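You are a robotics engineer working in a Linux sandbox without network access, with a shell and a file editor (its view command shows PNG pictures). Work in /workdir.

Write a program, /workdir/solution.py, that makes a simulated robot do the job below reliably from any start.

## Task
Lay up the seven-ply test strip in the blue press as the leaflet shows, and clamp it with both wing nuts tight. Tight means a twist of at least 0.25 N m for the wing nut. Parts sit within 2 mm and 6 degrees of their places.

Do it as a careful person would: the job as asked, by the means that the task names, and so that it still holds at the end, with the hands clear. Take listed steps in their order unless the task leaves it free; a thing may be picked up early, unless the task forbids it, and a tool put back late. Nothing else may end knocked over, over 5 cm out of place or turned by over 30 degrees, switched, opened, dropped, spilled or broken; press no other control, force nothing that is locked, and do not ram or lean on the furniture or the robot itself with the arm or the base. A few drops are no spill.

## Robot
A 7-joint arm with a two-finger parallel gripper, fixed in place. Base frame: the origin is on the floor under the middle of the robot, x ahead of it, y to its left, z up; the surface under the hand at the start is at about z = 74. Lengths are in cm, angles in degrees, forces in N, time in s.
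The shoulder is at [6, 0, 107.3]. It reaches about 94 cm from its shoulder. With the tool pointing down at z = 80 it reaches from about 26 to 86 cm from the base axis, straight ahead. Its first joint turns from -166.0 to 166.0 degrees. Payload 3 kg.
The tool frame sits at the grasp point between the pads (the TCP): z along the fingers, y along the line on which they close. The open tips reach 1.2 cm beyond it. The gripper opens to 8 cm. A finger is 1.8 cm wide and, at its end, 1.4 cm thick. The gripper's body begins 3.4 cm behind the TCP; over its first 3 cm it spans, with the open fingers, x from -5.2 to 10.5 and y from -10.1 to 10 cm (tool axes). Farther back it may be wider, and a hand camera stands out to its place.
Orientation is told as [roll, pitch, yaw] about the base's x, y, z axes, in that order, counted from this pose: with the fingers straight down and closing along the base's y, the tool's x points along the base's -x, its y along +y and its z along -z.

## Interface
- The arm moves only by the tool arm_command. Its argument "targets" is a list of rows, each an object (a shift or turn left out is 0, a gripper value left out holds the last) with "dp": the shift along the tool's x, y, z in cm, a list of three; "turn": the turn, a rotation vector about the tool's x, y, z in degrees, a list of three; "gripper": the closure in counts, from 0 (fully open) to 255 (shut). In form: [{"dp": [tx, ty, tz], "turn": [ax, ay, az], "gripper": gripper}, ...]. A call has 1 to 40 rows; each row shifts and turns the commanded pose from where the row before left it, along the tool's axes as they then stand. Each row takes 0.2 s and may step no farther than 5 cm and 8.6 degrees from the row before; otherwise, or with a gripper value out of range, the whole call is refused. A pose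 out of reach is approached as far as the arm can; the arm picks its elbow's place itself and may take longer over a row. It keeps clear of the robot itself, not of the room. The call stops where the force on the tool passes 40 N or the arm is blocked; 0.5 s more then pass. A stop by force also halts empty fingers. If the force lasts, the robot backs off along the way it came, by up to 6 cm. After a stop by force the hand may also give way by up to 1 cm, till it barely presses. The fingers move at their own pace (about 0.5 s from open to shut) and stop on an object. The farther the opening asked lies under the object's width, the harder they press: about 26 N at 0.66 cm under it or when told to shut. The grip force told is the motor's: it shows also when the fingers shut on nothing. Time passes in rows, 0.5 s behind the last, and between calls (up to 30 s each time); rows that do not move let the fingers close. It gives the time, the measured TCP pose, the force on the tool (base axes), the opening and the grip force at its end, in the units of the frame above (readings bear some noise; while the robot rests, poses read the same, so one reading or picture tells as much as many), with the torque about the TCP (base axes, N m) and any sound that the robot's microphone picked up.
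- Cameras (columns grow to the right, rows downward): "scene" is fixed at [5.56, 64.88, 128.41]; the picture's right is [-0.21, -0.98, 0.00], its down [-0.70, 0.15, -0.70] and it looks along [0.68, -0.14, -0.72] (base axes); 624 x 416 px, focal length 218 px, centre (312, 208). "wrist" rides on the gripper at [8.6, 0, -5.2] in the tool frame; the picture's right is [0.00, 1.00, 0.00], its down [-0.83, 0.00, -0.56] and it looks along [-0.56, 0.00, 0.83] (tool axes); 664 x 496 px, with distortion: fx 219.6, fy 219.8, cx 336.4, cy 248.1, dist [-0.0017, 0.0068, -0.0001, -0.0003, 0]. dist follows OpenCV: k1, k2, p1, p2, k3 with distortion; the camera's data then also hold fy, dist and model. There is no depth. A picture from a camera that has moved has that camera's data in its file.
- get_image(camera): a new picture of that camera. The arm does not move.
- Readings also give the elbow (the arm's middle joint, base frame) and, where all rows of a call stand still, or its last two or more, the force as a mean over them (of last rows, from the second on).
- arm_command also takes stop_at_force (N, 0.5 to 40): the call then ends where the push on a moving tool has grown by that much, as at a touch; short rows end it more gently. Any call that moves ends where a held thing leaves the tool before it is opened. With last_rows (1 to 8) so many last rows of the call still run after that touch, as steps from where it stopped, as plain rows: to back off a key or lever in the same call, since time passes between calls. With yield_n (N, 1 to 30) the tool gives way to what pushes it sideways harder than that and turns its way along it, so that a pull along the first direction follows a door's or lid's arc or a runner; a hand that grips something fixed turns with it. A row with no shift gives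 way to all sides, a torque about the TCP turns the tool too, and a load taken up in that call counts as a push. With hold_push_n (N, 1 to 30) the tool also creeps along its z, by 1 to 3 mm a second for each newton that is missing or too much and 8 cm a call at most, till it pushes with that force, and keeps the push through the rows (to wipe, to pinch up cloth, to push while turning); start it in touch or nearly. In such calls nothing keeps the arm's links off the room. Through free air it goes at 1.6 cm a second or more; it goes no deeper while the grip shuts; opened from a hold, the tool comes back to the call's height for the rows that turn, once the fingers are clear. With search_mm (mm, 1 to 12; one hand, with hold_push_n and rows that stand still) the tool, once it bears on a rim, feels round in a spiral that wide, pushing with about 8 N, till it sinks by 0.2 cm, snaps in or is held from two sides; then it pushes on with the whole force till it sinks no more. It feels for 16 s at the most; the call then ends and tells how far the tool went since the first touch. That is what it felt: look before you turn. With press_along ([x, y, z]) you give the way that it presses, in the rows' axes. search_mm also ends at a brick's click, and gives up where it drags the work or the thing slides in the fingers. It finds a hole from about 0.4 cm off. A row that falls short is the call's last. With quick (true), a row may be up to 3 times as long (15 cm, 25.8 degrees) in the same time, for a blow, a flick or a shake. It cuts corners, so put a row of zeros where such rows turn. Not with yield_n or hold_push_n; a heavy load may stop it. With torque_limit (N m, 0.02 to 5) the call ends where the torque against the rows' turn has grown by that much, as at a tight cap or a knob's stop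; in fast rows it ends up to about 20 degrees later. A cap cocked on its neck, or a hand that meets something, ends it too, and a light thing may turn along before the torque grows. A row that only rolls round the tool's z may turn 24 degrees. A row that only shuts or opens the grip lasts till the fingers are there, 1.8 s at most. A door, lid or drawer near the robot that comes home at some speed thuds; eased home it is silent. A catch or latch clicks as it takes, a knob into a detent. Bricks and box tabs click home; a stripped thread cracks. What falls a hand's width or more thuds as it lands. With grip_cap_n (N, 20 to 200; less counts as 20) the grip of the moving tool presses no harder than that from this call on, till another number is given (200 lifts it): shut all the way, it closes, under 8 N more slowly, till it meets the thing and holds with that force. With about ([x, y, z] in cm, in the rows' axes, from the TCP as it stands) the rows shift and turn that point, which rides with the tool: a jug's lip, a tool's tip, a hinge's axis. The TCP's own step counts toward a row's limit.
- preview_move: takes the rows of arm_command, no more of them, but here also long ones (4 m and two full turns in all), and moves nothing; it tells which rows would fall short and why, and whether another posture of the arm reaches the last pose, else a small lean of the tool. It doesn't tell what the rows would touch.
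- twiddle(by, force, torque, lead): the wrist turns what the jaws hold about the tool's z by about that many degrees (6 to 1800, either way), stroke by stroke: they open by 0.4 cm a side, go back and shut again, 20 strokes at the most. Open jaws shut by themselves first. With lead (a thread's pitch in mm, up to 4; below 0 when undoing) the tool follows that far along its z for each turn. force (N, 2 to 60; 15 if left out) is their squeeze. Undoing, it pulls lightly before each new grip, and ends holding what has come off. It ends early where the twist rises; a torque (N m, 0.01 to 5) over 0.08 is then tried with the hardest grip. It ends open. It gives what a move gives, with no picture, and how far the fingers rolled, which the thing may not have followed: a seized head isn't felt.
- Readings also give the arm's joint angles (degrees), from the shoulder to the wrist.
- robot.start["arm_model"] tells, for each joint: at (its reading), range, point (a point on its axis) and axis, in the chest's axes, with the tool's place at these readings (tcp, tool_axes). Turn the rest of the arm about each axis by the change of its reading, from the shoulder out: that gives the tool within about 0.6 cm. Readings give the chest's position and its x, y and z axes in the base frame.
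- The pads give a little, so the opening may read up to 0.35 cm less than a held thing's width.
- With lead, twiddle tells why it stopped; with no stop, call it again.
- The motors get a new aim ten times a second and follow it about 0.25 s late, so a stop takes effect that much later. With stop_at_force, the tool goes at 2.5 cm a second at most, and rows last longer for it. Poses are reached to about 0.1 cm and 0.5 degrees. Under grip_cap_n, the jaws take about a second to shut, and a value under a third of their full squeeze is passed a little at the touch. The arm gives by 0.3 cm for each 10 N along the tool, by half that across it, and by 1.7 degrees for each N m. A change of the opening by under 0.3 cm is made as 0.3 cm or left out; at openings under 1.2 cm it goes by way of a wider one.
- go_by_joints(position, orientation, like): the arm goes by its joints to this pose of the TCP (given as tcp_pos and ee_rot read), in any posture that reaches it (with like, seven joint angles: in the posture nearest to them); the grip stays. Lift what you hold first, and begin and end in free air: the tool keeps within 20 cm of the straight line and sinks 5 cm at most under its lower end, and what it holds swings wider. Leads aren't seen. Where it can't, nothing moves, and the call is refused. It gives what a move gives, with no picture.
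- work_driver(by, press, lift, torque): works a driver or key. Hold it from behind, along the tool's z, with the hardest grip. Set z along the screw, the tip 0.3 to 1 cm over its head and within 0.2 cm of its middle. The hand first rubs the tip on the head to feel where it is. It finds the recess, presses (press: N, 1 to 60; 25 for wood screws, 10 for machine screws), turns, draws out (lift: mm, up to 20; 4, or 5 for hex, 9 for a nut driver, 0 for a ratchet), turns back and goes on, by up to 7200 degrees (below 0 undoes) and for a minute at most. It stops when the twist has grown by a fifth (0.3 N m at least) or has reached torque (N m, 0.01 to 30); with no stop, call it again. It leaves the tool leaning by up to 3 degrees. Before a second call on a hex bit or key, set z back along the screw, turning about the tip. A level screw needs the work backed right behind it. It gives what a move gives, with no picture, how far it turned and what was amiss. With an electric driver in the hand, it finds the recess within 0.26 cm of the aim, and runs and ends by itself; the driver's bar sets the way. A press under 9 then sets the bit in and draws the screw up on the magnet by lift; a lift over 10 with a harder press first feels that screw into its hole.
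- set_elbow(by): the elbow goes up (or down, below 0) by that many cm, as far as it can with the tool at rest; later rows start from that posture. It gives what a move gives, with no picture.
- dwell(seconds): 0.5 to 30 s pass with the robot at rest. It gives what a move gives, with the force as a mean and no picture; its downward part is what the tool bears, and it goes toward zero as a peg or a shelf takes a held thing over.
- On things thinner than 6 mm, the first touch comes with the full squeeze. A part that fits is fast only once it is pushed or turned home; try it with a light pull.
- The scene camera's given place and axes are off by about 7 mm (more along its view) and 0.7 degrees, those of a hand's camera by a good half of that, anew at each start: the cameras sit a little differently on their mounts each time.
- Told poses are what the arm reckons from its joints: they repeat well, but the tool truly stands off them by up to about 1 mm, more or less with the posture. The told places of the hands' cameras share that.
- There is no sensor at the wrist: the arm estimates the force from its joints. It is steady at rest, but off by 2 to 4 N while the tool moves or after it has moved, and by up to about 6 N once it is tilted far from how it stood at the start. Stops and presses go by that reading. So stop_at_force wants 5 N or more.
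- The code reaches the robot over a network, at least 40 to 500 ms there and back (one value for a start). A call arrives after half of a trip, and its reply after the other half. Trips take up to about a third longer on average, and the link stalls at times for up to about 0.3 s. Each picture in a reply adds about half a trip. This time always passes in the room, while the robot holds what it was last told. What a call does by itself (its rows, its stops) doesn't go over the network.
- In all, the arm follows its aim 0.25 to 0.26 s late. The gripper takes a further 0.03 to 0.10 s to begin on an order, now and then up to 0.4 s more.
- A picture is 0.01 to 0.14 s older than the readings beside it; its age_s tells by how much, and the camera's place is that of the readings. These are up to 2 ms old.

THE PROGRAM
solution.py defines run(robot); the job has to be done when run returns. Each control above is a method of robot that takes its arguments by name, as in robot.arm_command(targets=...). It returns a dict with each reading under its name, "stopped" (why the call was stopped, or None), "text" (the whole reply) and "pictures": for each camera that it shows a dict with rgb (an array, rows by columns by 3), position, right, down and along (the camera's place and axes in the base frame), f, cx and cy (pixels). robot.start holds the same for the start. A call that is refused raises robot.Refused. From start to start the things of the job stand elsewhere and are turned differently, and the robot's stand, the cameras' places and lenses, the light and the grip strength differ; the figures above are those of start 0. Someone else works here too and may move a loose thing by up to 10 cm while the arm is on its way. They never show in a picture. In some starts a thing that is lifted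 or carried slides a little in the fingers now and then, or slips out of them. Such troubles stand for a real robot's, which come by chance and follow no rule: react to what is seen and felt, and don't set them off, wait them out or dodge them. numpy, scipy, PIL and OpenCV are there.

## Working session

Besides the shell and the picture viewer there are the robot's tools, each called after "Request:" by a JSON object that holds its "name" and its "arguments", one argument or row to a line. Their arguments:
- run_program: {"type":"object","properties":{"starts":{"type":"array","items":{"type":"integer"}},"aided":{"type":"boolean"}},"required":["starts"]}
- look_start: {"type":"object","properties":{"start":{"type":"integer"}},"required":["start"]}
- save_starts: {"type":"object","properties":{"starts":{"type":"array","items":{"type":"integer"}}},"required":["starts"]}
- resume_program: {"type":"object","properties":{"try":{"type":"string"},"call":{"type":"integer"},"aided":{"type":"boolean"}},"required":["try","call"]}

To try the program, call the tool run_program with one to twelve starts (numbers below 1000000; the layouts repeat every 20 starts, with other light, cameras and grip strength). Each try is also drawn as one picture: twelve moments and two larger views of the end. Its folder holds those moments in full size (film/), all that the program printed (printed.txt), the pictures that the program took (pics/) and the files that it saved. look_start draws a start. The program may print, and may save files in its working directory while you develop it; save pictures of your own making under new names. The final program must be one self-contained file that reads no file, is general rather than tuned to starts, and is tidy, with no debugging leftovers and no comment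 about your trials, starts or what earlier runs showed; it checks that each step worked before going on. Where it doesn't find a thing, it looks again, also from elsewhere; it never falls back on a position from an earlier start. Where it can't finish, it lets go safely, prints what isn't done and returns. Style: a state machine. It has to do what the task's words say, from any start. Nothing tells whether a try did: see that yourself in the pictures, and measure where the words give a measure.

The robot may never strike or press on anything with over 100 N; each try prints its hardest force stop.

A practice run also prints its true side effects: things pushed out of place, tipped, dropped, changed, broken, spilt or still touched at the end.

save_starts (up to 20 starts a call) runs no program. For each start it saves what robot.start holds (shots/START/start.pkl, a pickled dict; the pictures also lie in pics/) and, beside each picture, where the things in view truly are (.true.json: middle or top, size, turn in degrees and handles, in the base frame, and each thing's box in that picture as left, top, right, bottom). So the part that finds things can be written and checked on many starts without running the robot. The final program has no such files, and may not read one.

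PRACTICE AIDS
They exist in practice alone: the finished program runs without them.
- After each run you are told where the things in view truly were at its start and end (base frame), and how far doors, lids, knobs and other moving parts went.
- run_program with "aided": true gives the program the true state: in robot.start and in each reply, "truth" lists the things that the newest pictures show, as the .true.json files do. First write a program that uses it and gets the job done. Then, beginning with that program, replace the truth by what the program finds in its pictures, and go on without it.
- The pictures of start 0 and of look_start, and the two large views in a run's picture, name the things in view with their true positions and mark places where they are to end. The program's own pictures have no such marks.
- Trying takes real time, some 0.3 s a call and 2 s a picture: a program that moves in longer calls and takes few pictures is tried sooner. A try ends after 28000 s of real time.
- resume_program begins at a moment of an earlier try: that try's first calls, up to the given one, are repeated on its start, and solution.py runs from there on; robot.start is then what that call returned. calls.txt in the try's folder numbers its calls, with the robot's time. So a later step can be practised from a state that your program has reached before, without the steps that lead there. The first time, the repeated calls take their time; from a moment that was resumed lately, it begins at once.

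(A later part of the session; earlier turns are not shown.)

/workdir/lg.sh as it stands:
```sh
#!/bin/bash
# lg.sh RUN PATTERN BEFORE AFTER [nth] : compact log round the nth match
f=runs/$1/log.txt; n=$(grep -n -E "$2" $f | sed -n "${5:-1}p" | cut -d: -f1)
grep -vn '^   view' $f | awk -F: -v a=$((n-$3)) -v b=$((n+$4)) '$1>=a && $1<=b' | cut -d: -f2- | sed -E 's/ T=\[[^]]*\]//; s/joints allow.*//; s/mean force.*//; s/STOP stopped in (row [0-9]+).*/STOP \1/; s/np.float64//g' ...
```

```bash
cd /workdir && cat src/f_job.py | sed -n 331,640p
```

```text
        floor = self.bench.press.pose[2, 3] - PRESS.top + 0.05
        target = hover(target, max(target[2, 3], floor + tip_depth(target, self.grip.opening)))
        self.spoilt.append(target)
        arm.lower(target, 9)
        if arm.tool[2, 3] > target[2, 3] + 0.2:
            raise Trouble('something is in the way of the fingers')
        arm.open_to(0)
        if abs(arm.opening - self.grip.width + 0.12) > (0.8 if part.kind is NUT else 0.35):
            arm.open_to(self.grip.opening)
            raise Trouble('the grip missed the %s' % part.kind.name)
        held = inv(arm.tool) @ part.pose
        held[1, 3] = self.held[1, 3]
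        self.grip = Grip(inv(held), self.grip.opening, arm.opening + 0.12)
        self.holding, self.refuted, self.refusals = True, False, 0
        self.rise()
        return self.carry

    def measure_held(self):
        """Check that the part is still held, and see how far it has slid between the pads."""
        arm, kind = self.arm, self.part.kind
        if abs(arm.opening - self.grip.width) > 0.6:
            raise Trouble('the %s has slipped' % kind.name)
        seen = fit_held(Thing(kind, arm.tool @ self.held), arm.look())
        change = twist_of(inv(arm.tool) @ seen.pose @ self.grip.hold)
        log('in hand', change, round(seen.score, 2), getattr(seen, 'dbg', ''))  #D
        if seen.confirmed:
            change[[1, 3, 5]] *= kind is NUT
            self.grip = self.grip._replace(hold=self.grip.hold @ inv(pose_of(change)))

    def carry(self):
        """Bring the part over its seat, or over a place aside if it cannot be seated as it is held."""
        planner, part = self.planner, self.part
        if part.kind in (BEAM, NUT):
            self.measure_held()
        for _ in range(3):
            seat = planner.seating(part, self.step, self.grip) if self.refusals < 3 else None
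            self.goal = planner.parking(part, self.grip, self.refusals // 2) if seat is None else seat
            if self.goal is None:
                raise Trouble('there is no place for the %s' % part.kind.name)
            hold = self.grip.hold
            self.travel(self.arm.over(self.goal @ hold, self.cruise))
            self.measure_held()
            if not differs(hold, self.grip.hold, 0.25, 8 if part.kind is NUT else 3):
                break
        if seat is None:
            return self.park
        return {BEAM: self.mount, WASHER: self.mount, NUT: self.start_thread}.get(part.kind, self.lay)

    # -- states: putting it down

    def park(self):
        arm, part = self.arm, self.part
        tool = letting_go(part.kind, self.goal, self.held)
        arm.move(shift(z=2) @ tool)
        arm.lower(shift(z=-0.1) @ tool, 8)
        part.pose, part.examined, part.shifted = arm.tool @ self.held, False, True
        self.setbacks += 1
        self.let_go()
        if part.kind is not NUT:
            part.pose = self.goal
        return self.choose

    def let_go(self):
        self.arm.open_to(self.grip.width + 1.0)
        self.holding = False
        self.rise()

    def lay(self):
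        """Lower a ply or the plate between the guides and let it go just over the stack."""
        arm, step = self.arm, self.step
        tool = letting_go(step.kind, self.goal, self.held)
        if step.kind is BAND:
            tool = shift(*(-ENTRY * self.butting)) @ tool
            if step.x < 0:
                tool = hover(tool, max(tool[2, 3], (self.goal @ self.grip.hold)[2, 3] + BAND.size[2] + 0.15))
        above = shift(z=GUIDE_TOP + 0.5 - step.base) @ tool
        arm.move(above)
        arm.settle(above, 0.06, 0.4 if step.kind is BAND else 0.15)
        arm.lower(tool, 12)
        log('let go', twist_of(inv(self.bench.press.pose) @ arm.tool @ self.held))  #D
        if arm.tool[2, 3] > tool[2, 3] + 0.2:
            raise Trouble('the %s does not go in' % step.name)
        return self.butt if step.kind is BAND else self.release

    def butt(self):
        """Let a crossband down onto the stack and slide it up to the stop or its neighbour."""
        arm = self.arm
        if self.step.x < 0:
            arm.glide(shift(*(2 * ENTRY * self.butting)) @ arm.aim, step=0.1, stop_at_force=7)
            log('at stop', twist_of(inv(self.bench.press.pose) @ arm.tool @ self.held))  #D
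        arm.open_to(self.grip.width + 0.4)
        self.holding = False
        low = hover(arm.aim, self.goal[2, 3] - BAND.size[2] + 0.1 + tip_depth(arm.aim, BAND.size[1]))
        if arm.aim[2, 3] > low[2, 3] + 0.05:
            arm.move(low)
        arm.open_to(0)
        arm.glide(shift(*(2 * ENTRY * self.butting)) @ arm.aim, step=0.1, stop_at_force=8)
        log('butted', twist_of(inv(self.bench.press.pose) @ arm.tool @ self.held))  #D
        return self.release

    def over_stud(self):
        """Bring the part's hole onto the tip of the stud, feeling for it if need be; gives the final tool pose."""
        arm, step = self.arm, self.step
        tool = letting_go(step.kind, self.goal, self.held)
        above = shift(z=STUD_TOP + 0.5 - step.base) @ self.goal @ self.grip.hold
        arm.move(above)
        arm.settle(above, 0.04, 0.12 if step.kind is BEAM else 1.0)
        return tool

    def mount(self):
        """Slide the beam or a washer down over the studs."""
        arm, tool = self.arm, self.over_stud()
        for _ in range(2):
            if not arm.glide(hover(arm.aim, tool[2, 3]), step=0.4, stop_at_force=9) and arm.tool[2, 3] > tool[2, 3] + 0.3:
                arm.feel()
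        log('let go', twist_of(inv(self.bench.press.pose) @ arm.tool @ self.held))  #D
        if arm.tool[2, 3] > tool[2, 3] + 0.3:
            raise Trouble('the %s does not go over the stud' % self.step.name)
        return self.release

    def start_thread(self):
        """Set the nut on the stud's tip, turn it under a light push, and try it with a light pull."""
        arm, nut, stud = self.arm, self.part, self.planner.seat(self.step)
        self.over_stud()
        if arm.glide(shift(z=-1.3) @ arm.aim, step=0.1, stop_at_force=7):
            raise Trouble('the nut has missed the stud')
        log('touch', twist_of(inv(stud) @ arm.tool @ self.held))  #D
        if self.refusals:
            arm.feel()
        arm.glide(*(screwed(arm.aim, stud, angle) for angle in np.arange(7.5, 271, 7.5)), hold_push_n=5)
        log('first', twist_of(inv(stud) @ arm.tool @ self.held))  #D
        yaw, height = heading((arm.tool @ self.held)[:3, 0]), arm.tool[2, 3]
        arm.glide(shift(z=0.7) @ arm.aim, step=0.07, stop_at_force=16)
        if arm.tool[2, 3] > height + 0.4 and arm.reply['wrist_force'][2] > -7:
            raise Trouble('the thread has not caught')
        log('pulled', twist_of(inv(stud) @ arm.tool @ self.held))  #D
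        nut.pose = shift(*stud[:2, 3], self.bench.press.pose[2, 3] + STUD_TOP - 0.75 * PITCH) @ turn(z=yaw)
        self.let_go()
        return self.tick_off

    def release(self):
        self.part.pose, self.part.astray = self.goal, True
        self.let_go()
        return self.inspect

    def seated(self):
        """Whether the part looks to be in the step's place."""
        kind = self.step.kind
        if self.part.kind is not kind:
            return False
        offset = inv(self.planner.seat(self.step)) @ self.part.pose
        if kind is NUT:
            return self.part.examined and norm(offset[:2, 3]) < 0.3 and abs(offset[2, 3]) < 1.1 and tilt(offset) < 6
        askew = 0 if kind is WASHER else abs((heading(offset[:3, 0]) + 90) % 180 - 90)
        heights = apply(offset, outline(kind)[0] * (1, 1, 0))[:, 2]
        return norm(offset[:2, 3]) < 0.5 and abs(heights).max() < 0.5 and askew < 3

    def inspect(self):
        """Look whether a part is on its stud, or feel whether it lies flat on the stack; a crossband at its joint."""
        step = self.step
        if step.kind in (BEAM, WASHER):
            seen = remeasure(self.part, [self.arm.look()], ON_BENCH * (0.2, 0.2, 3, 3, 3, 0.2), (5, 4, 3, 2, 2))
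            log('placed', step.name, twist_of(inv(self.goal) @ seen.pose), seen.dbg)  #D
            self.part.pose = seen.pose
            self.refuted = seen.score < 0.5 or not self.seated()
        else:
            x = step.x + 2.3 * (step.kind is BAND and step.x < 1)
            self.refuted = abs(self.sound(x, step.base + step.kind.size[2])) > 0.17
        if self.refuted:
            raise Trouble('the %s does not lie right' % step.name)
        return self.tick_off

    def tick_off(self):
        self.bench.waiting.remove(self.part)
        self.part.examined = False
        if self.part.kind is not NUT:
            self.part.pose = self.planner.seat(self.step)
        self.bench.laid.append(self.part)
        self.part, self.spoilt, self.setbacks, self.refuted = None, [], 0, False
        return self.choose

    # -- states: clamping

    def straddle(self, nut):
        """The pose in which the fingers stand beside a threaded nut's wings, and how far the wrist can turn on."""
        tools = [nut.pose @ shift(z=1.9) @ tool_turn(yaw=yaw + CONTACT + PLAY) for yaw in (90, 270)]
        ways = [(115 - joints[6], tool) for tool in tools
                for joints in [self.arm.posture(tool, self.bench.obstacles())] if joints is not None]
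        if not ways:
            raise Trouble('a nut is out of reach')
        return max(ways, key=lambda way: way[0])

    def bears_twist(self, nut):
        """Push on by small steps; the twist shows both in the torque and in how far the wrist gives."""
        arm = self.arm
        for _ in range(8):
            arm.glide(screwed(arm.aim, nut.pose, 2.5))
            torque, give = arm.reply['wrist_torque'][2], twist_of(inv(arm.tool) @ arm.aim)[5]
            log('proof', torque, round(give / 1.7, 2))  #D
            if (torque + give / 1.7) / 2 > TWIST:
                return True
        return False

    def drive(self, nut, angle, pace):
        """Turn a threaded nut with the fingers' sides; tells how far it went and whether it resisted."""
        arm = self.arm
        self.travel(arm.over(self.straddle(nut)[1]))
        if abs(arm.opening - FORK) > 0.2:
            arm.open_to(FORK)
        if not nut.examined:
            seen = remeasure(nut, [arm.look()], (0.05, 0.05, 0.1, 0.5, 0.5, 15))
            log('threaded', twist_of(inv(nut.pose) @ seen.pose), seen.score)  #D
            if seen.confirmed:
                nut.pose = nut.pose @ turn(z=twist_of(inv(nut.pose) @ seen.pose)[5])
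        room, tool = self.straddle(nut)
        if differs(arm.aim, arm.over(tool), 0.5, 20):
            self.travel(arm.over(tool))
        nut.examined = arm.glide(hover(tool, tool[2, 3] + 2.2), tool, step=1.0, stop_at_force=12)
        if not nut.examined:
            raise Trouble('the fingers have landed on a wing')
        sweep = min(angle + PLAY, room)
        stops = [screwed(tool, nut.pose, sweep * share) for share in (0.5, 1)]
        resisted = not arm.glide(*stops, swing=pace, torque_limit=TWIST + 0.1) and self.bears_twist(nut)
        turned = max(0, (heading(tool[:3, 0]) - heading(arm.tool[:3, 0]) + 30) % 360 - 30 - PLAY)
        nut.pose = screwed(nut.pose, nut.pose, turned)
        log('stroke', round(turned), arm.reply['wrist_torque'][2], resisted, nut.pose[2, 3] - self.bench.press.pose[2, 3])  #D
        eased = arm.aim @ turn(z=-12)
        arm.move(eased, hover(eased, CRUISE))
        return turned, resisted

    def tighten(self):
        """Bring the two nuts down by turns, so that the beam stays level, until neither will go farther."""
        nuts = self.bench.laid[-2:]
        nut = self.nut = nuts[self.nut is nuts[0]]
        height = nut.pose[2, 3] - self.planner.seat(self.step)[2, 3]
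        self.strokes += 1
        if self.strokes > STROKES:
            return self.give_up
        if height < -0.6:
            return self.lose_nut
        turned, resisted = self.drive(nut, 180, 8) if height > 0.2 else self.drive(nut, 110, 3.6)
        if resisted and height > 0.5:
            raise Trouble('a nut jams on its stud')
        self.firm = self.firm + 1 if resisted and turned < 20 else 0
        return self.finish if self.firm == 2 else self.tighten

    def lose_nut(self):
        """A nut that turns without end is not on its stud: its step is to be done again."""
        place = self.bench.laid.index(self.nut)
        self.steps.append(self.steps.pop(place))
        self.leads, self.strokes = [self.bench.laid.pop(place).middle], 0
        return self.search

    # -- states: setbacks and the end

    def recover(self):
        """Draw back; go on with a part that is still held, else look for it."""
        arm, part = self.arm, self.part
        if not self.bench.homes:
            self.bench, self.views = Bench(arm.shoulder), []
            self.planner.bench = self.bench
            return self.survey
        arm.read(self.robot.dwell(seconds=0.5))
        if self.holding and arm.opening > 0.3:
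            self.grip = self.grip._replace(width=arm.opening + 0.12)
            self.refusals += 1
            self.rise()
            return self.carry
        if self.holding:
            here, there = arm.tool[:3, 3], part.middle
            self.leads = list(np.linspace(here, there, int(norm(here[:2] - there[:2]) / 18) + 1 + (norm(here[:2] - there[:2]) > 8)))
        elif part:
            self.leads = [part.middle]
        self.holding = False
        if part in self.bench.waiting:
            self.bench.waiting.remove(part)
        self.rise()
        return self.search

    def give_up(self):
        """Tell what is left to do, and put down what is held."""
        arm, left = self.arm, [step.name for step in self.steps[len(self.bench.laid):]]
        print('Not done: %s.' % ', '.join(left + ['tightening the nuts']))
        if self.holding:
            with suppress(Trouble, self.robot.Refused):
                self.rise()
                goal = self.planner.parking(self.part, self.grip)
                self.travel(None if goal is None else arm.over(goal @ self.grip.hold, self.cruise))
            for height in np.linspace(arm.aim[2, 3], TABLE + 1.2, 6)[1:]:
                if not arm.glide(hover(arm.aim, height), step=0.2, stop_at_force=8):
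                    break
            self.let_go()
        return self.finish

    def finish(self):
        """Take the hand well clear of the work."""
        arm = self.arm
        self.rise()
        arm.open_to(8)
        arm.move(shift(z=8) @ arm.aim)
        return None


def run(robot):
    Job(robot).run()
```

```bash
cd /workdir && cat src/a_head.py src/c_arm.py
```

```text
"""Lay up a seven-ply test strip in the press and clamp it with two wing nuts.

Lengths are in cm, angles in degrees, and poses are 4 x 4 matrices in the base frame.
"""
from collections import namedtuple
from contextlib import suppress
from copy import copy
from functools import lru_cache
from itertools import product

import cv2
import numpy as np
from scipy.spatial.transform import Rotation

# ---------------------------------------------------------------- the things of the job

TABLE = 74.0

# size: length, width, thickness.  top: usual height of the top face over the bench.
# tint and spread: log brightness, log red/green and log green/blue against the bench.
Kind = namedtuple('Kind', 'name count size top tint spread')
PRESS = Kind('press', 1, (37.0, 10.0, 1.8), 1.8, (-0.5, -0.27, -0.34), (1.2, 0.24, 0.24))
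FACE = Kind('face veneer', 2, (21.0, 5.2, 0.3), 2.1, (-0.4, 0.58, 0.25), (0.9, 0.16, 0.16))
CORE = Kind('core veneer', 2, (21.0, 5.2, 0.3), 2.1, (0.15, 0.24, 0.48), (0.7, 0.11, 0.16))
BAND = Kind('crossband', 9, (7.0, 5.2, 0.35), 2.15, (0.6, 0.08, 0.19), (0.55, 0.11, 0.14))
PLATE = Kind('pressure plate', 1, (21.0, 5.2, 1.0), 1.0, (0.55, 0.0, -0.03), (0.8, 0.09, 0.11))
BEAM = Kind('clamp beam', 1, (32.0, 4.0, 3.0), 3.0, (-0.4, 0.38, 0.33), (0.8, 0.11, 0.15))
BOARD = Kind('nut board', 1, (24.0, 6.0, 0.8), 0.8, (-0.55, 0.28, 0.26), (0.8, 0.14, 0.18))
WASHER = Kind('washer', 2, (2.8, 2.8, 0.4), 2.0, (0.2, 0.01, -0.01), (0.9, 0.11, 0.14))
NUT = Kind('wing nut', 2, (5.4, 2.0, 2.6), 1.0, (0.0, 0.28, 1.0), (1.3, 0.22, 0.42))
LEAFLET = Kind('leaflet', 1, (42.0, 29.0, 0.3), 0.0, (0.65, 0.04, 0.06), (0.45, 0.1, 0.13))
BLOCKS = (PRESS, FACE, CORE, BAND, PLATE, BEAM, BOARD)

STUD_X, STUD_TOP, PITCH = 13.8, 7.6, 0.15
GUIDES_X, GUIDE_Y, GUIDE_TOP = (3.5, 9.8), 3.08, 3.05
HUB_RADIUS, HUB_HEIGHT, WING_THICKNESS, NUT_SPAN = 0.98, 1.17, 0.4, 5.3
WING = ((0.9, 0.08), (2.6, 1.17), (2.67, 2.13), (2.36, 2.5), (1.8, 2.5), (0.72, 1.17))
LEAFLET_SLOPE, LEAFLET_FOOT = 60.0, 0.45

# ---------------------------------------------------------------- geometry

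DOWN = np.diag([-1.0, 1.0, -1.0, 1.0])
inv = np.linalg.inv
norm = np.linalg.norm


def shift(x=0.0, y=0.0, z=0.0):
    pose = np.eye(4)
    pose[:3, 3] = x, y, z
    return pose


def turn(x=0.0, y=0.0, z=0.0):
    """The rotation by a rotation vector."""
    pose = np.eye(4)
    pose[:3, :3] = cv2.Rodrigues(np.radians([x, y, z]))[0]
    return pose


def tool_turn(roll=0.0, pitch=0.0, yaw=0.0):
    """The tool's axes for an orientation as the robot tells it."""
    return turn(z=yaw) @ turn(y=pitch) @ turn(x=roll) @ DOWN


def twist_of(pose):
    return np.r_[pose[:3, 3], Rotation.from_matrix(pose[:3, :3]).as_rotvec(degrees=True)]


def pose_of(twist):
    return shift(*twist[:3]) @ turn(*twist[3:])


def apply(pose, points):
    return np.asarray(points, float) @ pose[:3, :3].T + pose[:3, 3]


def heading(vector):
    return np.degrees(np.arctan2(vector[1], vector[0]))


def tilt(pose):
    return np.degrees(np.arccos(np.clip(pose[2, 2], -1, 1)))


def apart(pose, other):
    """The level distance between two poses."""
    return norm(pose[:2, 3] - other[:2, 3])


def circle(count):
    angles = np.arange(count) * 2 * np.pi / count
    return np.c_[np.cos(angles), np.sin(angles), np.zeros(count)]


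def lattice(xs, ys, zs):
    return np.array(list(product(xs, ys, zs)), float)


def level(pose, height):
    """The pose laid flat at a height."""
    return shift(*pose[:2, 3], height) @ turn(z=heading(pose[:3, 0]))


def screwed(pose, stud, angle):
    """The pose carried down a stud's thread by an angle."""
    return stud @ shift(z=-PITCH * angle / 360) @ turn(z=-angle) @ inv(stud) @ pose


def differs(pose, other, distance, angle):
    twist = twist_of(inv(pose) @ other)
    return norm(twist[:3]) > distance or norm(twist[3:]) > angle


def solids(kind):
    """A thing's convex pieces, as point sets in its own frame."""
    if kind is NUT:
        ring = circle(16) * HUB_RADIUS
        wing = np.array([(x, y * WING_THICKNESS / 2, z) for x, z in WING for y in (-1, 1)])
        return np.vstack([ring, ring + (0, 0, HUB_HEIGHT)]), wing, wing * (-1, 1, 1)
    rim = outline(kind)[0][::2] * (1, 1, 0)
    return np.vstack([rim, rim - (0, 0, kind.size[2])]),


@lru_cache(None)
def outline(kind):
    """Points on the edges of the top face, their outward normals, and the side that each lies on."""
    length, width, _ = kind.size
    edges, bevel = [], 0.15 * (kind in (PRESS, BEAM))
    for side, normal in enumerate(circle(4)):
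        if kind is WASHER:
            edges += [(way * length / 2, way, side) for way in circle(40)[10 * side:10 * side + 10]]
        else:
            out, half = (width / 2, length / 2) if side % 2 else (length / 2, width / 2)
            edges += [(normal * out + np.cross((0, 0, along), normal) - (0, 0, bevel), normal, side)
                      for along in np.linspace(0.3 - half, half - 0.3, int(min(half * 6, 40)))]
    for x, radius in {BEAM: ((STUD_X, 0.575), (-STUD_X, 0.575)), WASHER: ((0, 0.53),)}.get(kind, ()):
        edges += [(way * radius + (x, 0, 0), -way, 4) for way in circle(16)]
    return tuple(np.array(column) for column in zip(*edges))


class Thing:
    """A nut's origin is the middle of its seat; that of all others the middle of the top face."""

    astray = examined = shifted = held = ends = False
    tint = None

    def __init__(self, kind, pose, score=0.0):
        self.kind, self.pose = kind, pose
        self.score = self.weakest = score

    @property
    def middle(self):
        return apply(self.pose, (0, 0, 1.2 if self.kind is NUT else 0))

    @property
    def confirmed(self):
        return self.score > 0.6 and self.weakest > 0.25

# ---------------------------------------------------------------- the arm

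CRUISE, STRETCH, FOREARM = TABLE + 13.6, 71.5, 7.8


def hover(tool, height):
    return shift(z=height - tool[2, 3]) @ tool


class Trouble(Exception):
    """A step did not go as it should."""


class Arm:
    """The robot's controls, its kinematics and the pose that it was last told to take."""

    def __init__(self, robot):
        self.robot, self.eye = robot, Eye()
        model = robot.start['arm_model']
        chest = np.array(robot.start['chest position'], float)
        self.rest, self.limits = np.array(model['at'], float), np.array(model['range'], float)
        self.pivots = np.array(model['point'], float) + chest
        self.axes = np.array(model['axis'], float) / norm(model['axis'], axis=1, keepdims=True)
        self.rest_tool = shift(*(chest + model['tcp']))
        self.rest_tool[:3, :3] = Rotation.from_matrix(np.transpose(model['tool_axes'])).as_matrix()
        self.shoulder, self.wrist = self.pivots[0], apply(inv(self.rest_tool), self.pivots[5])
        self.read(robot.start)
        self.aim = self.tool

    def read(self, reply):
        self.reply = reply
        self.tool = shift(*reply['tcp_pos']) @ tool_turn(*reply['ee_rot'])
        self.joints = np.array(reply['joint angles'], float)
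        self.opening, self.stopped = reply['gripper_width'], reply['stopped']

    def forward(self, joints):
        """The tool's pose, and each joint's pivot and axis."""
        pose, pivots, axes = np.eye(4), [], []
        for pivot, axis, change in zip(self.pivots, self.axes, joints - self.rest):
            pivots.append(pose[:3, :3] @ pivot + pose[:3, 3])
            axes.append(pose[:3, :3] @ axis)
            link = turn(*(axis * change))
            link[:3, 3] = pivot - link[:3, :3] @ pivot
            pose = pose @ link
        return pose @ self.rest_tool, np.array(pivots), np.array(axes)

    def solve(self, target, like=None):
        """Joint angles for a pose inside the limits, with the elbow up or like given ones; None if there are none."""
        shoulder = apply(inv(target), self.shoulder)
        if np.hypot(norm(shoulder[:2]) - norm(self.wrist[:2]), shoulder[2] - self.wrist[2]) > STRETCH:
            return None
        azimuth = heading(apply(target, (0, 0, self.wrist[2])) - self.shoulder)
        joints = np.array([azimuth, 15, 0, 115, 0, 55, azimuth - heading(target[:3, 1]) + 90] if like is None else like)
        free = [0, 1, 3, 4, 5, 6]
        for _ in range(40):
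            tool, pivots, axes = self.forward(joints)
            error = np.r_[target[:3, 3] - tool[:3, 3], 30 * np.radians(twist_of(target @ inv(tool))[3:])]
            if norm(error) < 0.02:
                joints[6] = (joints[6] + 225) % 360 - 225
                inside = (joints > self.limits[:, 0] + 2.5) & (joints < self.limits[:, 1] - 2.5)
                return joints if inside.all() and joints[3] > 40 else None
            slopes = np.vstack([np.cross(axes, tool[:3, 3] - pivots).T, 30 * axes.T])[:, free]
            step = np.degrees(np.linalg.solve(slopes.T @ slopes + 2 * np.eye(6), slopes.T @ error))
            joints[free] += step * min(1, 25 / abs(step).max())
        return None

    def forearm(self, joints):
        """The middles of balls that enclose the forearm and the wrist."""
        _, pivots, axes = self.forward(joints)
        line = np.linspace(pivots[3], pivots[5], 9)[3:]
        return np.vstack([line, line[-3:] + 8.5 * axes[5]])

    def over(self, tool, height=CRUISE):
        """The pose at cruising height over this one, or farther out where the arm would fold too far."""
        outward = tool[:2, 3] - self.shoulder[:2]
        for distance in (0, 3, 6, 9):
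            high = hover(shift(*(outward / norm(outward) * distance)) @ tool, height)
            if self.solve(high) is not None:
                return high
        return None

    def posture(self, tool, obstacles):
        """Joint angles for a pose that can be reached straight from above with the forearm clear; else None."""
        low = self.solve(tool)
        if low is None or obstacles.gap(self.forearm(low), FOREARM) < 0:
            return None
        high = self.over(tool)
        return low if high is not None and abs(low - self.solve(high)).max() < 50 else None

    def polar(self, azimuth, radius, height):
        return shift(*self.shoulder[:2], height) @ turn(z=azimuth) @ shift(radius)

    def look(self):
        return View(self.eye, self.robot.get_image(camera='wrist')['pictures']['wrist'], self.tool, self.opening)

    def command(self, rows, target, **options):
        self.read(self.robot.arm_command(targets=rows, **options))
        self.aim = self.tool if self.stopped or 'hold_push_n' in options else target

    def check_arrival(self):
        """After a move through free air, go on from where the tool is if that is not where it was sent."""
        if differs(self.aim, self.tool, 0.2, 1.2):
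            self.aim = self.tool
        if self.stopped:
            raise Trouble('the move was stopped: %s' % self.stopped)

    def rows(self, targets, step=3.0, swing=8.0):
        """Rows that take the tool in straight lines through the targets; each makes good the rounding of the last."""
        rows, start, pose = [], self.aim, self.aim
        for target in targets:
            twist = twist_of(inv(start) @ target)
            count = int(max(1, np.ceil(norm(twist[:3]) / step), np.ceil(norm(twist[3:]) / swing - 0.01)))
            for k in range(1, count + 1):
                row = twist_of(inv(pose) @ start @ pose_of(twist * k / count))
                row = np.r_[row[:3].round(2), row[3:].round(1)]
                rows.append({'dp': row[:3].tolist(), 'turn': row[3:].tolist()})
                pose = pose @ pose_of(row)
            start = target
        return rows

    def glide(self, *targets, step=3.0, swing=8.0, **options):
        """Move in straight lines; tells whether the call ran to its end."""
        self.command(self.rows(targets, step, swing), targets[-1], **options)
        return not self.stopped

    def move(self, *targets, **options):
        self.glide(*targets, **options)
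        self.check_arrival()

    def lower(self, target, force):
        """Go down to a pose, slowly over the last bit, unless something is met."""
        self.glide(*(shift(z=0.15 * k) @ target for k in range(4, -1, -1)), step=0.6, stop_at_force=force)

    def swing(self, joints, splits=3):
        """Go to a posture by the joints; in halves if the robot finds the whole way too wide."""
        target = self.forward(joints)[0]
        angles = Rotation.from_matrix((target @ DOWN)[:3, :3]).as_euler('xyz', degrees=True)
        try:
            self.read(self.robot.go_by_joints(position=target[:3, 3].tolist(), orientation=angles.tolist(),
                                              like=joints.tolist()))
        except self.robot.Refused:
            if not splits:
                raise
            for stop in ((self.joints + joints) / 2, joints):
                self.swing(stop, splits - 1)
        self.aim = target
        self.check_arrival()

    def settle(self, target, slack=0.035, angle=0.15):
        """The arm ignores tiny steps, so come at the target anew until it reads right."""
        for _ in range(5):
            error = inv(target) @ self.tool
            askew = norm(twist_of(target @ error @ inv(target))[3:] * (0.3, 0.3, 1)) > angle
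            if not askew and apart(self.tool, target) <= slack:
                return
            self.move(shift(z=0.3) @ target @ turn(z=1.4 * askew), target)

    def feel(self):
        """Bear down lightly and feel round for a hole."""
        self.command([{}] * 3, self.aim, hold_push_n=8, search_mm=4, press_along=(-self.aim[2, :3]).tolist())

    def open_to(self, width):
        self.command([{'gripper': int(np.clip(255 * (1 - width / 8), 0, 255))}], self.aim)


# ---------------------------------------------------------------- keeping clear

BODY = np.vstack([lattice(np.linspace(-1.7, 1.7, 4), np.linspace(-9.9, 9.9, 23), [-3.4]),
                  lattice([-2.15, 2.15], np.linspace(-10.2, 10.2, 19), [-4.2, -6, -8, -10]),
                  lattice([-1, 0, 1], [-10.2, 10.2], [-4.2, -6, -8, -10, -18]),
                  lattice([-3.2, -4.2, -5.2], np.linspace(-2.7, 2.7, 6), [-4.5, -6.4, -8.5]),
                  lattice(np.linspace(4.5, 9.7, 6), np.linspace(-3, 3, 6), [-5.0]),
                  lattice([6, 8.5, 10.8], [-3, -1, 1, 3], [-6.6, -8.5])]
                 + [circle(14) * 5.6 - (0, 0, back) for back in (12, 16, 20, 25, 30)])


@lru_cache(256)
def finger_points(opening):
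    rings = [lattice(np.linspace(-half, half, 4), opening / 2 + np.linspace(inner, outer, 4), [z])
             for z, half, inner, outer in ((1.2, 0.9, 0, 1.4), (0.2, 0.9, 0, 1.45), (-0.8, 0.95, 0, 1.6),
                                           (-1.7, 1.0, 0.15, 2.1), (-2.6, 1.05, 0.3, 2.6))]
    return np.vstack(rings + [ring * (1, -1, 1) for ring in rings])


def tip_depth(tool, opening=0.0):
    """How far the lowest corner of the fingertips lies under the TCP."""
    return -(lattice((-0.9, 0.9), (-opening / 2, opening / 2), [1.2]) @ tool[2, :3]).min()


def post(pose, length, width, top=0.0):
    """A box that stands under the pose and reaches down through the bench."""
    return pose @ shift(z=top - 10), (length / 2, width / 2, 10)


class Obstacles:
    """The bench top and boxes on it."""

    def __init__(self, boxes=()):
        self.frames = np.array([inv(pose) for pose, _ in boxes]).reshape(-1, 4, 4)
        self.halves = np.array([half for _, half in boxes], float).reshape(-1, 3)

    def distances(self, points, within):
        """Each point's distance from the nearest box; below zero inside one."""
        middle = points.mean(0)
        bounds = norm(np.maximum(abs(self.frames[:, :3] @ np.r_[middle, 1]) - self.halves, 0), axis=1)
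        near = bounds < norm(points - middle, axis=1).max() + within
        frames = self.frames[near]
        beyond = abs(frames[:, :3, :3] @ points.T + frames[:, :3, 3:]) - self.halves[near, :, None]
        return (norm(np.maximum(beyond, 0), axis=1) + np.minimum(beyond.max(1), 0)).min(0, initial=within)

    def gap(self, points, radius=0.0):
        """The room round points, or round balls about them."""
        return min(self.distances(points, 5 + radius).min(), points[:, 2].min() - TABLE) - radius

    def room(self, tool, opening, lift=0.0):
        """The room round the hand, whose body is to keep a little farther off than its fingers."""
        return min(self.gap(apply(shift(z=lift) @ tool, finger_points(opening))), self.gap(apply(tool, BODY)) - 0.3)

    def grip_room(self, tool, opening, width):
        """The room for a grip, in which the fingertips may come close to what is under them."""
        if any(self.gap(apply(tool, finger_points(span))) < 0.02 for span in (opening, width - 0.1)):
            return -1.0
        return self.room(tool, opening, 0.45)
```

```bash
cd /workdir && cat src/d_bench.py | sed -n 1,160p; grep -v '^   view' runs/030_start124/log.txt | grep -n -E "drag|grip core|TROUBLE|stock" | cut -c1-260 | head -70
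```

```text
# ---------------------------------------------------------------- the bench as it is known

class Bench:
    """The press, the leaflet, the parts that wait or are laid, and the racks under them."""

    def __init__(self, shoulder):
        self.shoulder = shoulder
        self.press = self.leaflet = None
        self.waiting, self.laid, self.homes, self.racks = [], [], [], []

    def furnish(self):
        """Note where each part was found, and the racks that the plies and the washers lie on."""
        self.homes = [Thing(thing.kind, thing.pose) for thing in self.waiting if thing.kind is not NUT]
        raised = [home for home in self.homes if home.pose[2, 3] > TABLE + 1.5]
        for kinds in ((FACE, CORE), (BAND,)):
            plies = [home for home in raised if home.kind in kinds]
            if plies:
                middle, (length, width), angle = cv2.minAreaRect(self.footprint(plies))
                self.racks.append(post(shift(*middle, TABLE + 0.8) @ turn(z=angle), length + 1.2, width + 1.2))
                self.racks += [post(level(ply.pose, TABLE + 1.7), ply.kind.size[0] + 1.6, 3.3) for ply in plies]
        washers = [home.middle for home in raised if home.kind is WASHER]
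        for middle in washers:
            block = shift(*middle[:2], TABLE + 1.55) @ turn(z=heading(washers[0] - washers[-1]))
            self.racks.append(post(block, 1.6 if len(washers) > 1 else 4.8, 4.8))

    @staticmethod
    def footprint(things):
        return np.vstack([apply(thing.pose, outline(thing.kind)[0]) for thing in things])[:, :2].astype(np.float32)

    def obstacles(self, without=None):
        boxes = list(self.racks)
        if self.press:
            press = self.press.pose
            boxes.append(post(press, *PRESS.size[:2]))
            for x, y in product((-1, 1), repeat=2):
                boxes += [post(press @ shift(x * along, y * GUIDE_Y), 1.4, 0.85, GUIDE_TOP) for along in GUIDES_X]
                boxes.append(post(press @ shift(x * 16.9, y * 3.5), 1.3, 1.3, 0.4))
            for x in (-1, 1):
                boxes.append(post(press @ shift(x * 10.98), 0.8, 2.7, GUIDE_TOP))
                boxes.append(post(press @ shift(x * STUD_X), 1.1, 1.1, STUD_TOP))
        if self.leaflet:
            boxes.append((self.leaflet.pose @ shift(z=-8), np.array(LEAFLET.size) / 2 + (0.3, 0.5, 8)))
        for thing in self.waiting + self.laid:
            if thing is without:
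                continue
            if thing.kind is NUT:
                boxes.append((thing.pose @ shift(z=1.3), np.array(NUT.size) / 2))
            else:
                boxes.append(post(thing.pose, *thing.kind.size[:2]))
        return Obstacles(boxes)

    def from_studs(self, place):
        """The level distance of a place from the line between the studs."""
        x, y, _ = apply(inv(self.press.pose), place)
        return np.hypot(max(abs(x) - STUD_X, 0), y)

    def in_press(self, thing):
        points = apply(inv(self.press.pose) @ thing.pose, np.vstack(solids(thing.kind)))
        return bool(((abs(points[:, 0]) < 16.3) & (abs(points[:, 1]) < 4.2)).any())

    def free_places(self, without):
        """Places on the bare bench among the racks, away from the press, the roomiest first."""
        hull = cv2.convexHull(self.footprint([home for home in self.homes if home.kind is not WASHER] + [self.press]))
        places = apply(self.press.pose, lattice(np.arange(-40, 41, 2), np.arange(0, 33, 2), [-PRESS.top]))
        places = places[[cv2.pointPolygonTest(hull, tuple(place[:2]), True) > 2.0 and self.from_studs(place) > 10
                         for place in places]]
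        rooms = self.obstacles(without).distances(places + (0, 0, 0.5), 9.0)
        radii = norm(places[:, :2] - self.shoulder[:2], axis=1)
        chosen = []
        for k in np.argsort(0.4 * np.maximum(abs(radii - 52) - 16, 0) - rooms):
            if rooms[k] > 3.5 and all(norm(places[k] - other) > 3.5 for other in chosen):
                chosen.append(places[k])
        return chosen[:12]

    def on_leaflet(self, view, thing):
        """Whether the line of sight to the thing ends on the leaflet, which shows the parts too."""
        if not self.leaflet:
            return False
        face = inv(self.leaflet.pose)
        camera, place = apply(face, view.pose[:3, 3]), apply(face, thing.pose[:3, 3])
        crossing = camera + (place - camera) * camera[2] / (camera[2] - place[2] + 1e-9)
        return place[2] < 0.5 and (abs(crossing[:2]) < np.array(LEAFLET.size[:2]) / 2 + 0.5).all()

    def echo(self, view, thing):
        """Whether the line of sight to a nut or a washer passes through one that is known."""
        sight = thing.pose[:3, 3] - view.pose[:3, 3]
        return any(norm(np.cross(other.middle - view.pose[:3, 3], sight)) < 1.8 * norm(sight)
                   for other in self.waiting + self.laid if other.kind is thing.kind and other.kind not in BLOCKS)

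    def known(self, thing, fallen):
        """Whether a find is one of the things already noted."""
        near = 1.5 if fallen else thing.kind.size[1] * 0.8
        return any(other.kind is thing.kind and norm((other.middle - thing.middle) * (1, 1, 0.7)) < near
                   for other in self.waiting + self.laid)

    def glimpse(self, views, kinds, middle, fallen):
        """Rough finds of these kinds, best first; fallen things may lie at any height."""
        wanted = [(kind, top) for kind in kinds
                  for top in (min(kind.top, kind.size[2]) + np.arange(0, 8.1, 1.6) if fallen else [kind.top])]
        blocks = [pair for pair in wanted if pair[0] in BLOCKS]
        rough = []
        for view in views:
            area = (view.tool[:2, 3], 38) if middle is None else (middle, 24)
            seen = spot_blocks(view, blocks, *area, 0.2 if fallen else 0.33) if blocks else []
            for kind, top in wanted:
                if kind not in BLOCKS:
                    seen += (spot_nuts if kind is NUT else spot_washers)(view, top, *area)
            rough += [thing for thing in seen if not self.on_leaflet(view, thing) and not self.echo(view, thing)
                      and 18 < apart(thing.pose, shift(*self.shoulder)) < 95]
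        return sorted(rough, key=lambda thing: -thing.score)

    def spot(self, views, kinds, middle=None, fallen=False):
        """The things of these kinds that the pictures show and that are not yet known, best first."""
        rough, found = self.glimpse(views, kinds, middle, fallen), []
        for kind in kinds:
            distinct, gap = [], 1.5 if fallen else min(kind.size[0] * 0.7, 4.5)
            for thing in rough:
                if (thing.kind is kind and not self.known(thing, fallen)
                        and all(norm(thing.pose[:3, 3] - other.pose[:3, 3]) > gap for other in distinct)):
                    distinct.append(thing)
            for guess in distinct[:8 if fallen else kind.count + 2]:
                place = guess.pose[:3, 3]
                if kind is NUT:
                    nearest = sorted(views, key=lambda view: norm(view.pose[:3, 3] - place))
                    thing = fit_nut([view for view in nearest if view.sees(place[None])[0]][:3], place)
                    thing.score -= max(0, abs(thing.middle[2] - TABLE - 1.4) - (9 if fallen else 1.5))
                elif fallen:
                    thing = fit_fallen(guess, views)
                    thing.score = (3 * thing.score + thing.weakest) / 4
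                else:
                    thing = remeasure(guess, views, ON_BENCH * (1, 1, 10, 1, 1, 1))
                    thing.score = (thing.score + guess.score) / 2
                thing.astray = fallen
                log('spot', kind.name, '%.2f %.2f' % (guess.score, thing.score), twist_of(thing.pose))  #D
                if thing.score > (0.5 if kind in (PRESS, BOARD) else 0.62) and thing.middle[2] > TABLE - 0.2:
                    found.append(thing)
        return sorted(found, key=lambda thing: -thing.score)

    def note(self, found):
        """Add what is new among the finds to the things that wait."""
        for thing in found:
            count = sum(other.kind is thing.kind for other in self.waiting + self.laid)
            if (count < thing.kind.count and not self.known(thing, thing.astray)
                    and (thing.astray or self.from_studs(thing.middle) > 4.5)):
                self.waiting.append(thing)

    def bears_washer(self, board):
        return any((abs(apply(inv(board.pose), thing.middle)[:2]) < (13, 1.5)).all()
                   for thing in self.waiting if thing.kind is WASHER)

    def missing(self):
        known = [thing.kind for thing in self.waiting + self.laid]
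        return [kind for kind in (FACE, CORE, BAND, PLATE, BEAM, WASHER, NUT) if known.count(kind) < kind.count]

85:== take_stock [0 laid] after call 49 t=96 cpu=22
99:  stock [('cross', [35.6, 59.1, 76.1]), ('cross', [17.3, 67.4, 76.2]), ('cross', [23.3, 60.5, 76.1]), ('cross', [17.1, 55.1, 76.2]), ('cross', [11.1, 62.0, 76.1]), ('cross', [29.4, 53.6, 76.1]), ('cross', [23.5, 72.9, 76.2]), ('face ', [66.6, 7.8, 76.1]), (
255:  grip core veneer 0.11 (array([ 74.39,  10.61,  76.45,   0.02,  -0.04, 119.91]), 6.6)
384:  TROUBLE the move was stopped: the held thing left the tool; the commanded pose is now the measured one
446:  grip core veneer inf None
447:  grip core veneer inf None
448:  grip core veneer inf None
449:  grip core veneer inf None
450:  grip core veneer inf None
451:  grip core veneer inf None
452:  grip core veneer inf None
453:  grip core veneer 22.14 (array([ 81.32,  31.83,  76.72, -20.33,   3.55, 118.7 ]), 6.6)
454:  grip core veneer 22.14 None
455:  grip core veneer 19.35 (array([ 81.13,  32.18,  76.63, -12.04,  -1.38, 118.97]), 6.6)
456:  grip core veneer 19.35 None
457:  grip core veneer 6.15 (array([ 80.64,  33.06,  76.28, -12.04,  -1.38, 118.97]), 6.6)
458:  grip core veneer 6.15 None
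459:== drag [8 laid] after call 250 t=451 cpu=182
486:  grip core veneer 27.78 (array([ 81.91,  31.48,  76.29, -15.58,  -7.69, 118.78]), 6.6)
487:  grip core veneer 27.06 (array([ 81.33,  32.53,  76.18,  -7.3 , -12.58, 118.17]), 6.6)
488:  grip core veneer 4.86 (array([ 80.86,  30.91,  76.12,  -3.62,  -6.37, 118.56]), 6.6)
489:  grip core veneer 27.06 None
490:  grip core veneer 27.06 None
491:  grip core veneer 26.41 None
492:  grip core veneer 26.41 None
493:  grip core veneer 25.41 None
494:  grip core veneer 25.41 None
495:  grip core veneer 24.41 None
496:  grip core veneer 24.41 None
497:  grip core veneer 23.41 None
498:  grip core veneer 23.41 None
499:== drag [8 laid] after call 265 t=509 cpu=347
526:  grip core veneer 26.88 (array([ 81.45,  32.34,  76.21,  -7.31, -12.13, 118.28]), 6.6)
527:  grip core veneer 26.28 None
528:  grip core veneer 4.86 (array([ 80.4 ,  31.76,  76.16,  -3.63,  -5.92, 118.65]), 6.6)
529:  grip core veneer 26.28 None
530:  grip core veneer 26.28 None
531:  grip core veneer 25.63 None
532:  grip core veneer 25.63 None
533:  grip core veneer 24.63 None
534:  grip core veneer 24.63 None
535:  grip core veneer 23.63 None
536:  grip core veneer 23.63 None
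537:  grip core veneer 22.63 None
538:  grip core veneer 22.63 None
551:  TROUBLE the move was stopped: stopped in row 5: the held thing left the tool; the commanded pose is now the measured one
572:  grip core veneer inf None
573:  TROUBLE no core veneer can be taken
593:  grip core veneer inf None
594:  TROUBLE no core veneer can be taken
614:  grip core veneer inf None
615:  TROUBLE no core veneer can be taken
635:  grip core veneer inf None
636:  TROUBLE no core veneer can be taken
656:  grip core veneer inf None
657:  TROUBLE no core veneer can be taken
677:  grip core veneer inf None
678:  TROUBLE no core veneer can be taken
698:  grip core veneer inf None
699:  TROUBLE no core veneer can be taken
719:  grip core veneer inf None
720:  TROUBLE no core veneer can be taken
740:  grip core veneer inf None
741:  TROUBLE no core veneer can be taken
761:  grip core veneer inf None
762:  TROUBLE no core veneer can be taken
782:  grip core veneer inf None
783:  TROUBLE no core veneer can be taken
803:  grip core veneer inf None
804:  TROUBLE no core veneer can be taken
```

```bash
cd /workdir && W=200 ./lg.sh 030_start124 '== drag' 22 100 1 | head -130; ls runs/030_start124 | head -20
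```

```text
   #245 go_ t=441 p=[59.58, 37.26, 87.6] r=[-0.1, 0.0, -44.8] F=[0.5, -0.3, -0.3] w=6.27 g=0  
   #246 arm t=442 p=[59.56, 37.27, 87.6] r=[-0.1, 0.0, -44.8] F=[0.4, -0.3, -0.4] w=0.00 g=22  
   #247 arm t=443 p=[59.63, 37.32, 82.07] r=[-0.1, 0.0, -44.8] F=[0.1, -0.2, 0.3] w=0.00 g=22  
   #248 arm t=445 p=[59.59, 37.28, 79.01] r=[-0.1, 0.0, -44.8] F=[0.4, -0.6, -0.9] w=0.00 g=22  
   #249 arm t=450 p=[59.62, 37.3, 78.32] r=[-0.1, 0.0, -44.8] F=[0.0, -0.3, -0.1] w=0.00 g=22 STOP row 18
  sound -0.01
   #250 arm t=451 p=[59.55, 37.27, 87.62] r=[-0.1, 0.0, -44.8] F=[-0.3, 0.2, 0.3] w=0.00 g=22  
== tick_off [7 laid] after call 250 t=451 cpu=72
== choose [8 laid] after call 250 t=451 cpu=72
  grip core veneer inf None
  grip core veneer inf None
  grip core veneer inf None
  grip core veneer inf None
  grip core veneer inf None
  grip core veneer inf None
  grip core veneer inf None
  grip core veneer 22.14 (array([ 81.32,  31.83,  76.72, -20.33,   3.55, 118.7 ]), 6.6)
  grip core veneer 22.14 None
  grip core veneer 19.35 (array([ 81.13,  32.18,  76.63, -12.04,  -1.38, 118.97]), 6.6)
  grip core veneer 19.35 None
  grip core veneer 6.15 (array([ 80.64,  33.06,  76.28, -12.04,  -1.38, 118.97]), 6.6)
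  grip core veneer 6.15 None
== drag [8 laid] after call 250 t=451 cpu=182
   #251 go_ t=484 p=[88.9, 18.99, 87.54] r=[-7.8, -17.9, 30.0] F=[-0.8, -0.1, 0.3] w=0.00 g=22  
   #252 arm t=485 p=[88.89, 19.02, 87.55] r=[-7.8, -17.9, 30.0] F=[-0.6, 0.2, 0.4] w=7.99 g=0  
  locate [ 87.99  19.85  76.09  -0.06  -0.05 118.94] 1.0 [(15, 1.0), (0, 0), (15, 1.0), (40, 1.0), (0, 0)]
   #254 arm t=486 p=[88.9, 18.98, 87.59] r=[-7.8, -17.9, 30.0] F=[-0.5, -0.4, -0.2] w=0.00 g=21  
   #255 arm t=488 p=[88.9, 18.97, 78.68] r=[-7.8, -17.9, 30.0] F=[1.7, 0.1, -1.7] w=0.00 g=21  
   #256 arm t=492 p=[88.99, 18.99, 77.66] r=[-7.8, -17.9, 30.0] F=[0.3, 0.2, 1.6] w=0.00 g=21 STOP row 16
   #257 arm t=498 p=[84.98, 26.26, 77.57] r=[-7.9, -18.1, 29.9] F=[0.5, -3.6, 7.0] w=0.00 g=21  
   #258 arm t=500 p=[84.78, 26.45, 87.1] r=[-7.9, -18.1, 29.9] F=[-0.1, -0.3, -0.1] w=0.00 g=21  
== search [8 laid] after call 258 t=500 cpu=185
   #259 arm t=501 p=[84.79, 26.47, 87.05] r=[-7.9, -18.1, 29.9] F=[-0.5, -0.8, -0.7] w=7.99 g=0  
   #260 go_ t=503 p=[80.05, 25.97, 91.98] r=[7.8, -6.5, -31.2] F=[0.8, -0.4, -1.0] w=7.99 g=0  
   #262 go_ t=506 p=[80.13, 25.98, 92.06] r=[-5.1, -8.5, 49.8] F=[0.4, -0.3, -0.8] w=7.99 g=0  
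   #264 go_ t=509 p=[80.13, 25.97, 92.03] r=[-9.2, 3.3, 129.0] F=[-0.1, -0.8, -0.9] w=7.99 g=0  
  spot core veneer 0.99 1.00 [ 84.6   26.57  76.05   0.06  -0.16 118.7 ]
  spot core veneer 0.81 1.00 [ 84.6   26.57  76.05   0.06  -0.17 118.7 ]
  spot core veneer 0.54 1.00 [ 84.6   26.57  76.05   0.06  -0.17 118.7 ]
  spot core veneer 0.51 1.00 [ 84.6   26.57  76.05   0.05  -0.18 118.7 ]
  spot core veneer 0.47 1.00 [ 84.6   26.57  76.04   0.06  -0.15 118.69]
  spot core veneer 0.44 1.00 [ 84.6   26.57  76.04   0.06  -0.15 118.69]
  spot core veneer 0.43 0.20 [ 83.72  25.93  78.81   4.9   30.33 104.51]
  spot core veneer 0.36 0.56 [ 86.81  25.16  76.96  37.29  48.2  114.91]
== choose [8 laid] after call 265 t=509 cpu=194
  grip core veneer 27.78 (array([ 81.91,  31.48,  76.29, -15.58,  -7.69, 118.78]), 6.6)
  grip core veneer 27.06 (array([ 81.33,  32.53,  76.18,  -7.3 , -12.58, 118.17]), 6.6)
  grip core veneer 4.86 (array([ 80.86,  30.91,  76.12,  -3.62,  -6.37, 118.56]), 6.6)
  grip core veneer 27.06 None
  grip core veneer 27.06 None
  grip core veneer 26.41 None
  grip core veneer 26.41 None
  grip core veneer 25.41 None
  grip core veneer 25.41 None
  grip core veneer 24.41 None
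  grip core veneer 24.41 None
  grip core veneer 23.41 None
  grip core veneer 23.41 None
== drag [8 laid] after call 265 t=509 cpu=347
   #266 go_ t=541 p=[85.87, 26.32, 87.64] r=[-7.8, -18.2, 59.8] F=[-0.3, -0.6, 0.2] w=7.99 g=0  
   #267 arm t=542 p=[85.87, 26.32, 87.66] r=[-7.9, -18.2, 60.0] F=[-0.2, -0.7, 0.3] w=7.99 g=0  
  locate [ 84.62  26.56  76.06   0.07  -0.16 118.86] 1.0 [(15, 1.0), (0, 0), (15, 1.0), (40, 1.0), (0, 0)]
   #269 arm t=544 p=[85.85, 26.3, 87.58] r=[-7.9, -18.2, 60.0] F=[0.3, -1.1, 0.0] w=0.00 g=22  
   #270 arm t=545 p=[85.83, 26.33, 78.65] r=[-7.9, -18.2, 60.0] F=[1.1, -0.7, -0.3] w=0.00 g=22  
   #271 arm t=549 p=[85.92, 26.33, 77.57] r=[-7.8, -18.2, 60.0] F=[-0.8, -1.2, 5.7] w=0.00 g=22  
   #272 arm t=550 p=[85.46, 27.16, 77.58] r=[-8.1, -18.3, 59.9] F=[3.3, -3.7, 7.7] w=0.00 g=22  
   #273 arm t=552 p=[85.27, 27.39, 87.0] r=[-8.1, -18.3, 59.9] F=[0.9, -0.4, -1.6] w=0.00 g=22  
== search [8 laid] after call 273 t=552 cpu=350
   #274 arm t=553 p=[85.32, 27.41, 87.08] r=[-8.2, -17.8, 59.9] F=[-0.3, -1.3, -0.4] w=7.99 g=0  
   #275 go_ t=554 p=[80.27, 26.28, 92.02] r=[-7.9, -6.4, 69.7] F=[0.3, -0.4, -1.4] w=7.99 g=0  
   #277 go_ t=557 p=[80.3, 26.2, 91.93] r=[5.1, -8.7, -11.1] F=[-0.3, -0.7, -0.4] w=7.99 g=0  
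   #279 go_ t=560 p=[80.31, 26.28, 91.94] r=[9.3, 3.5, -90.2] F=[0.9, 0.5, -1.5] w=7.99 g=0  
  spot core veneer 0.98 1.00 [ 84.14  27.43  76.1    0.04   0.3  118.76]
  spot core veneer 0.85 1.00 [ 84.14  27.43  76.1    0.05   0.3  118.76]
  spot core veneer 0.49 1.00 [ 84.14  27.43  76.1    0.06   0.31 118.76]
  spot core veneer 0.49 0.51 [ 84.58  27.52  77.37  20.09  32.45 115.57]
  spot core veneer 0.46 1.00 [ 84.14  27.43  76.1    0.05   0.28 118.76]
  spot core veneer 0.45 1.00 [ 84.14  27.43  76.1    0.06   0.32 118.76]
  spot core veneer 0.41 0.23 [ 81.42  24.54  81.94   7.43   7.13 120.27]
  spot core veneer 0.40 1.00 [ 84.14  27.43  76.1    0.06   0.29 118.76]
== choose [8 laid] after call 280 t=560 cpu=360
  grip core veneer 26.88 (array([ 81.45,  32.34,  76.21,  -7.31, -12.13, 118.28]), 6.6)
  grip core veneer 26.28 None
  grip core veneer 4.86 (array([ 80.4 ,  31.76,  76.16,  -3.63,  -5.92, 118.65]), 6.6)
  grip core veneer 26.28 None
  grip core veneer 26.28 None
  grip core veneer 25.63 None
  grip core veneer 25.63 None
  grip core veneer 24.63 None
  grip core veneer 24.63 None
  grip core veneer 23.63 None
  grip core veneer 23.63 None
  grip core veneer 22.63 None
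  grip core veneer 22.63 None
== approach [8 laid] after call 280 t=560 cpu=500
   #281 go_ t=596 p=[81.4, 32.34, 87.64] r=[-11.9, 0.2, 118.7] F=[0.8, 0.2, 0.1] w=7.99 g=0  
   #282 arm t=597 p=[81.4, 32.34, 87.63] r=[-11.9, 0.2, 118.7] F=[0.9, 0.3, 0.1] w=6.60 g=0  
  locate [ 84.15  27.39  76.13   0.05   0.29 118.75] 1.0 [(15, 1.0), (34, 1.0), (0, 0), (34, 1.0), (0, 0)]
   #284 arm t=598 p=[81.48, 32.29, 79.77] r=[-11.9, 0.2, 118.7] F=[0.7, -1.5, -0.8] w=6.60 g=0  
  locate [ 84.12  27.45  76.05  -0.06   0.25 118.75] 1.0 [(30, 1.0), (61, 1.0), (0, 0), (66, 1.0), (0, 0)]
== grasp [8 laid] after call 285 t=598 cpu=500
   #286 arm t=601 p=[81.41, 32.38, 76.18] r=[-11.9, 0.2, 118.7] F=[0.5, 0.7, -0.1] w=6.60 g=0  
   #287 arm t=602 p=[81.4, 32.38, 76.18] r=[-11.9, 0.2, 118.7] F=[0.6, 0.5, -0.2] w=5.02 g=28  
calls.txt
film
film.png
log.txt
pics
printed.txt
solution.py
states.pkl
```

Request:
{"name": "look_start", "arguments": {
  "start": 124
}}

```text
time_s: 0.0
tcp_pos: [36.97, 31.42, 110.77]
ee_rot: [0.0, 0.0, 0.0]
wrist_force: [0.0, 0.0, 0.0]
wrist_torque: [0.0, 0.0, 0.0]
gripper_width: 7.99
grasp_force: 0.1
joint angles: [45.1, -20.0, 0.2, 134.4, 0.1, 65.6, 45.3]
elbow: [3.79, -2.08, 139.79]
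chest position: [0.0, 0.01, 107.3]
chest axes: [[1.0, 0.0, 0.0], [0.0, 1.0, 0.0], [0.0, 0.0, 1.0]]
pictures: runs/031_start124/pics/000_scene.png, runs/031_start124/pics/000_wrist.png
```

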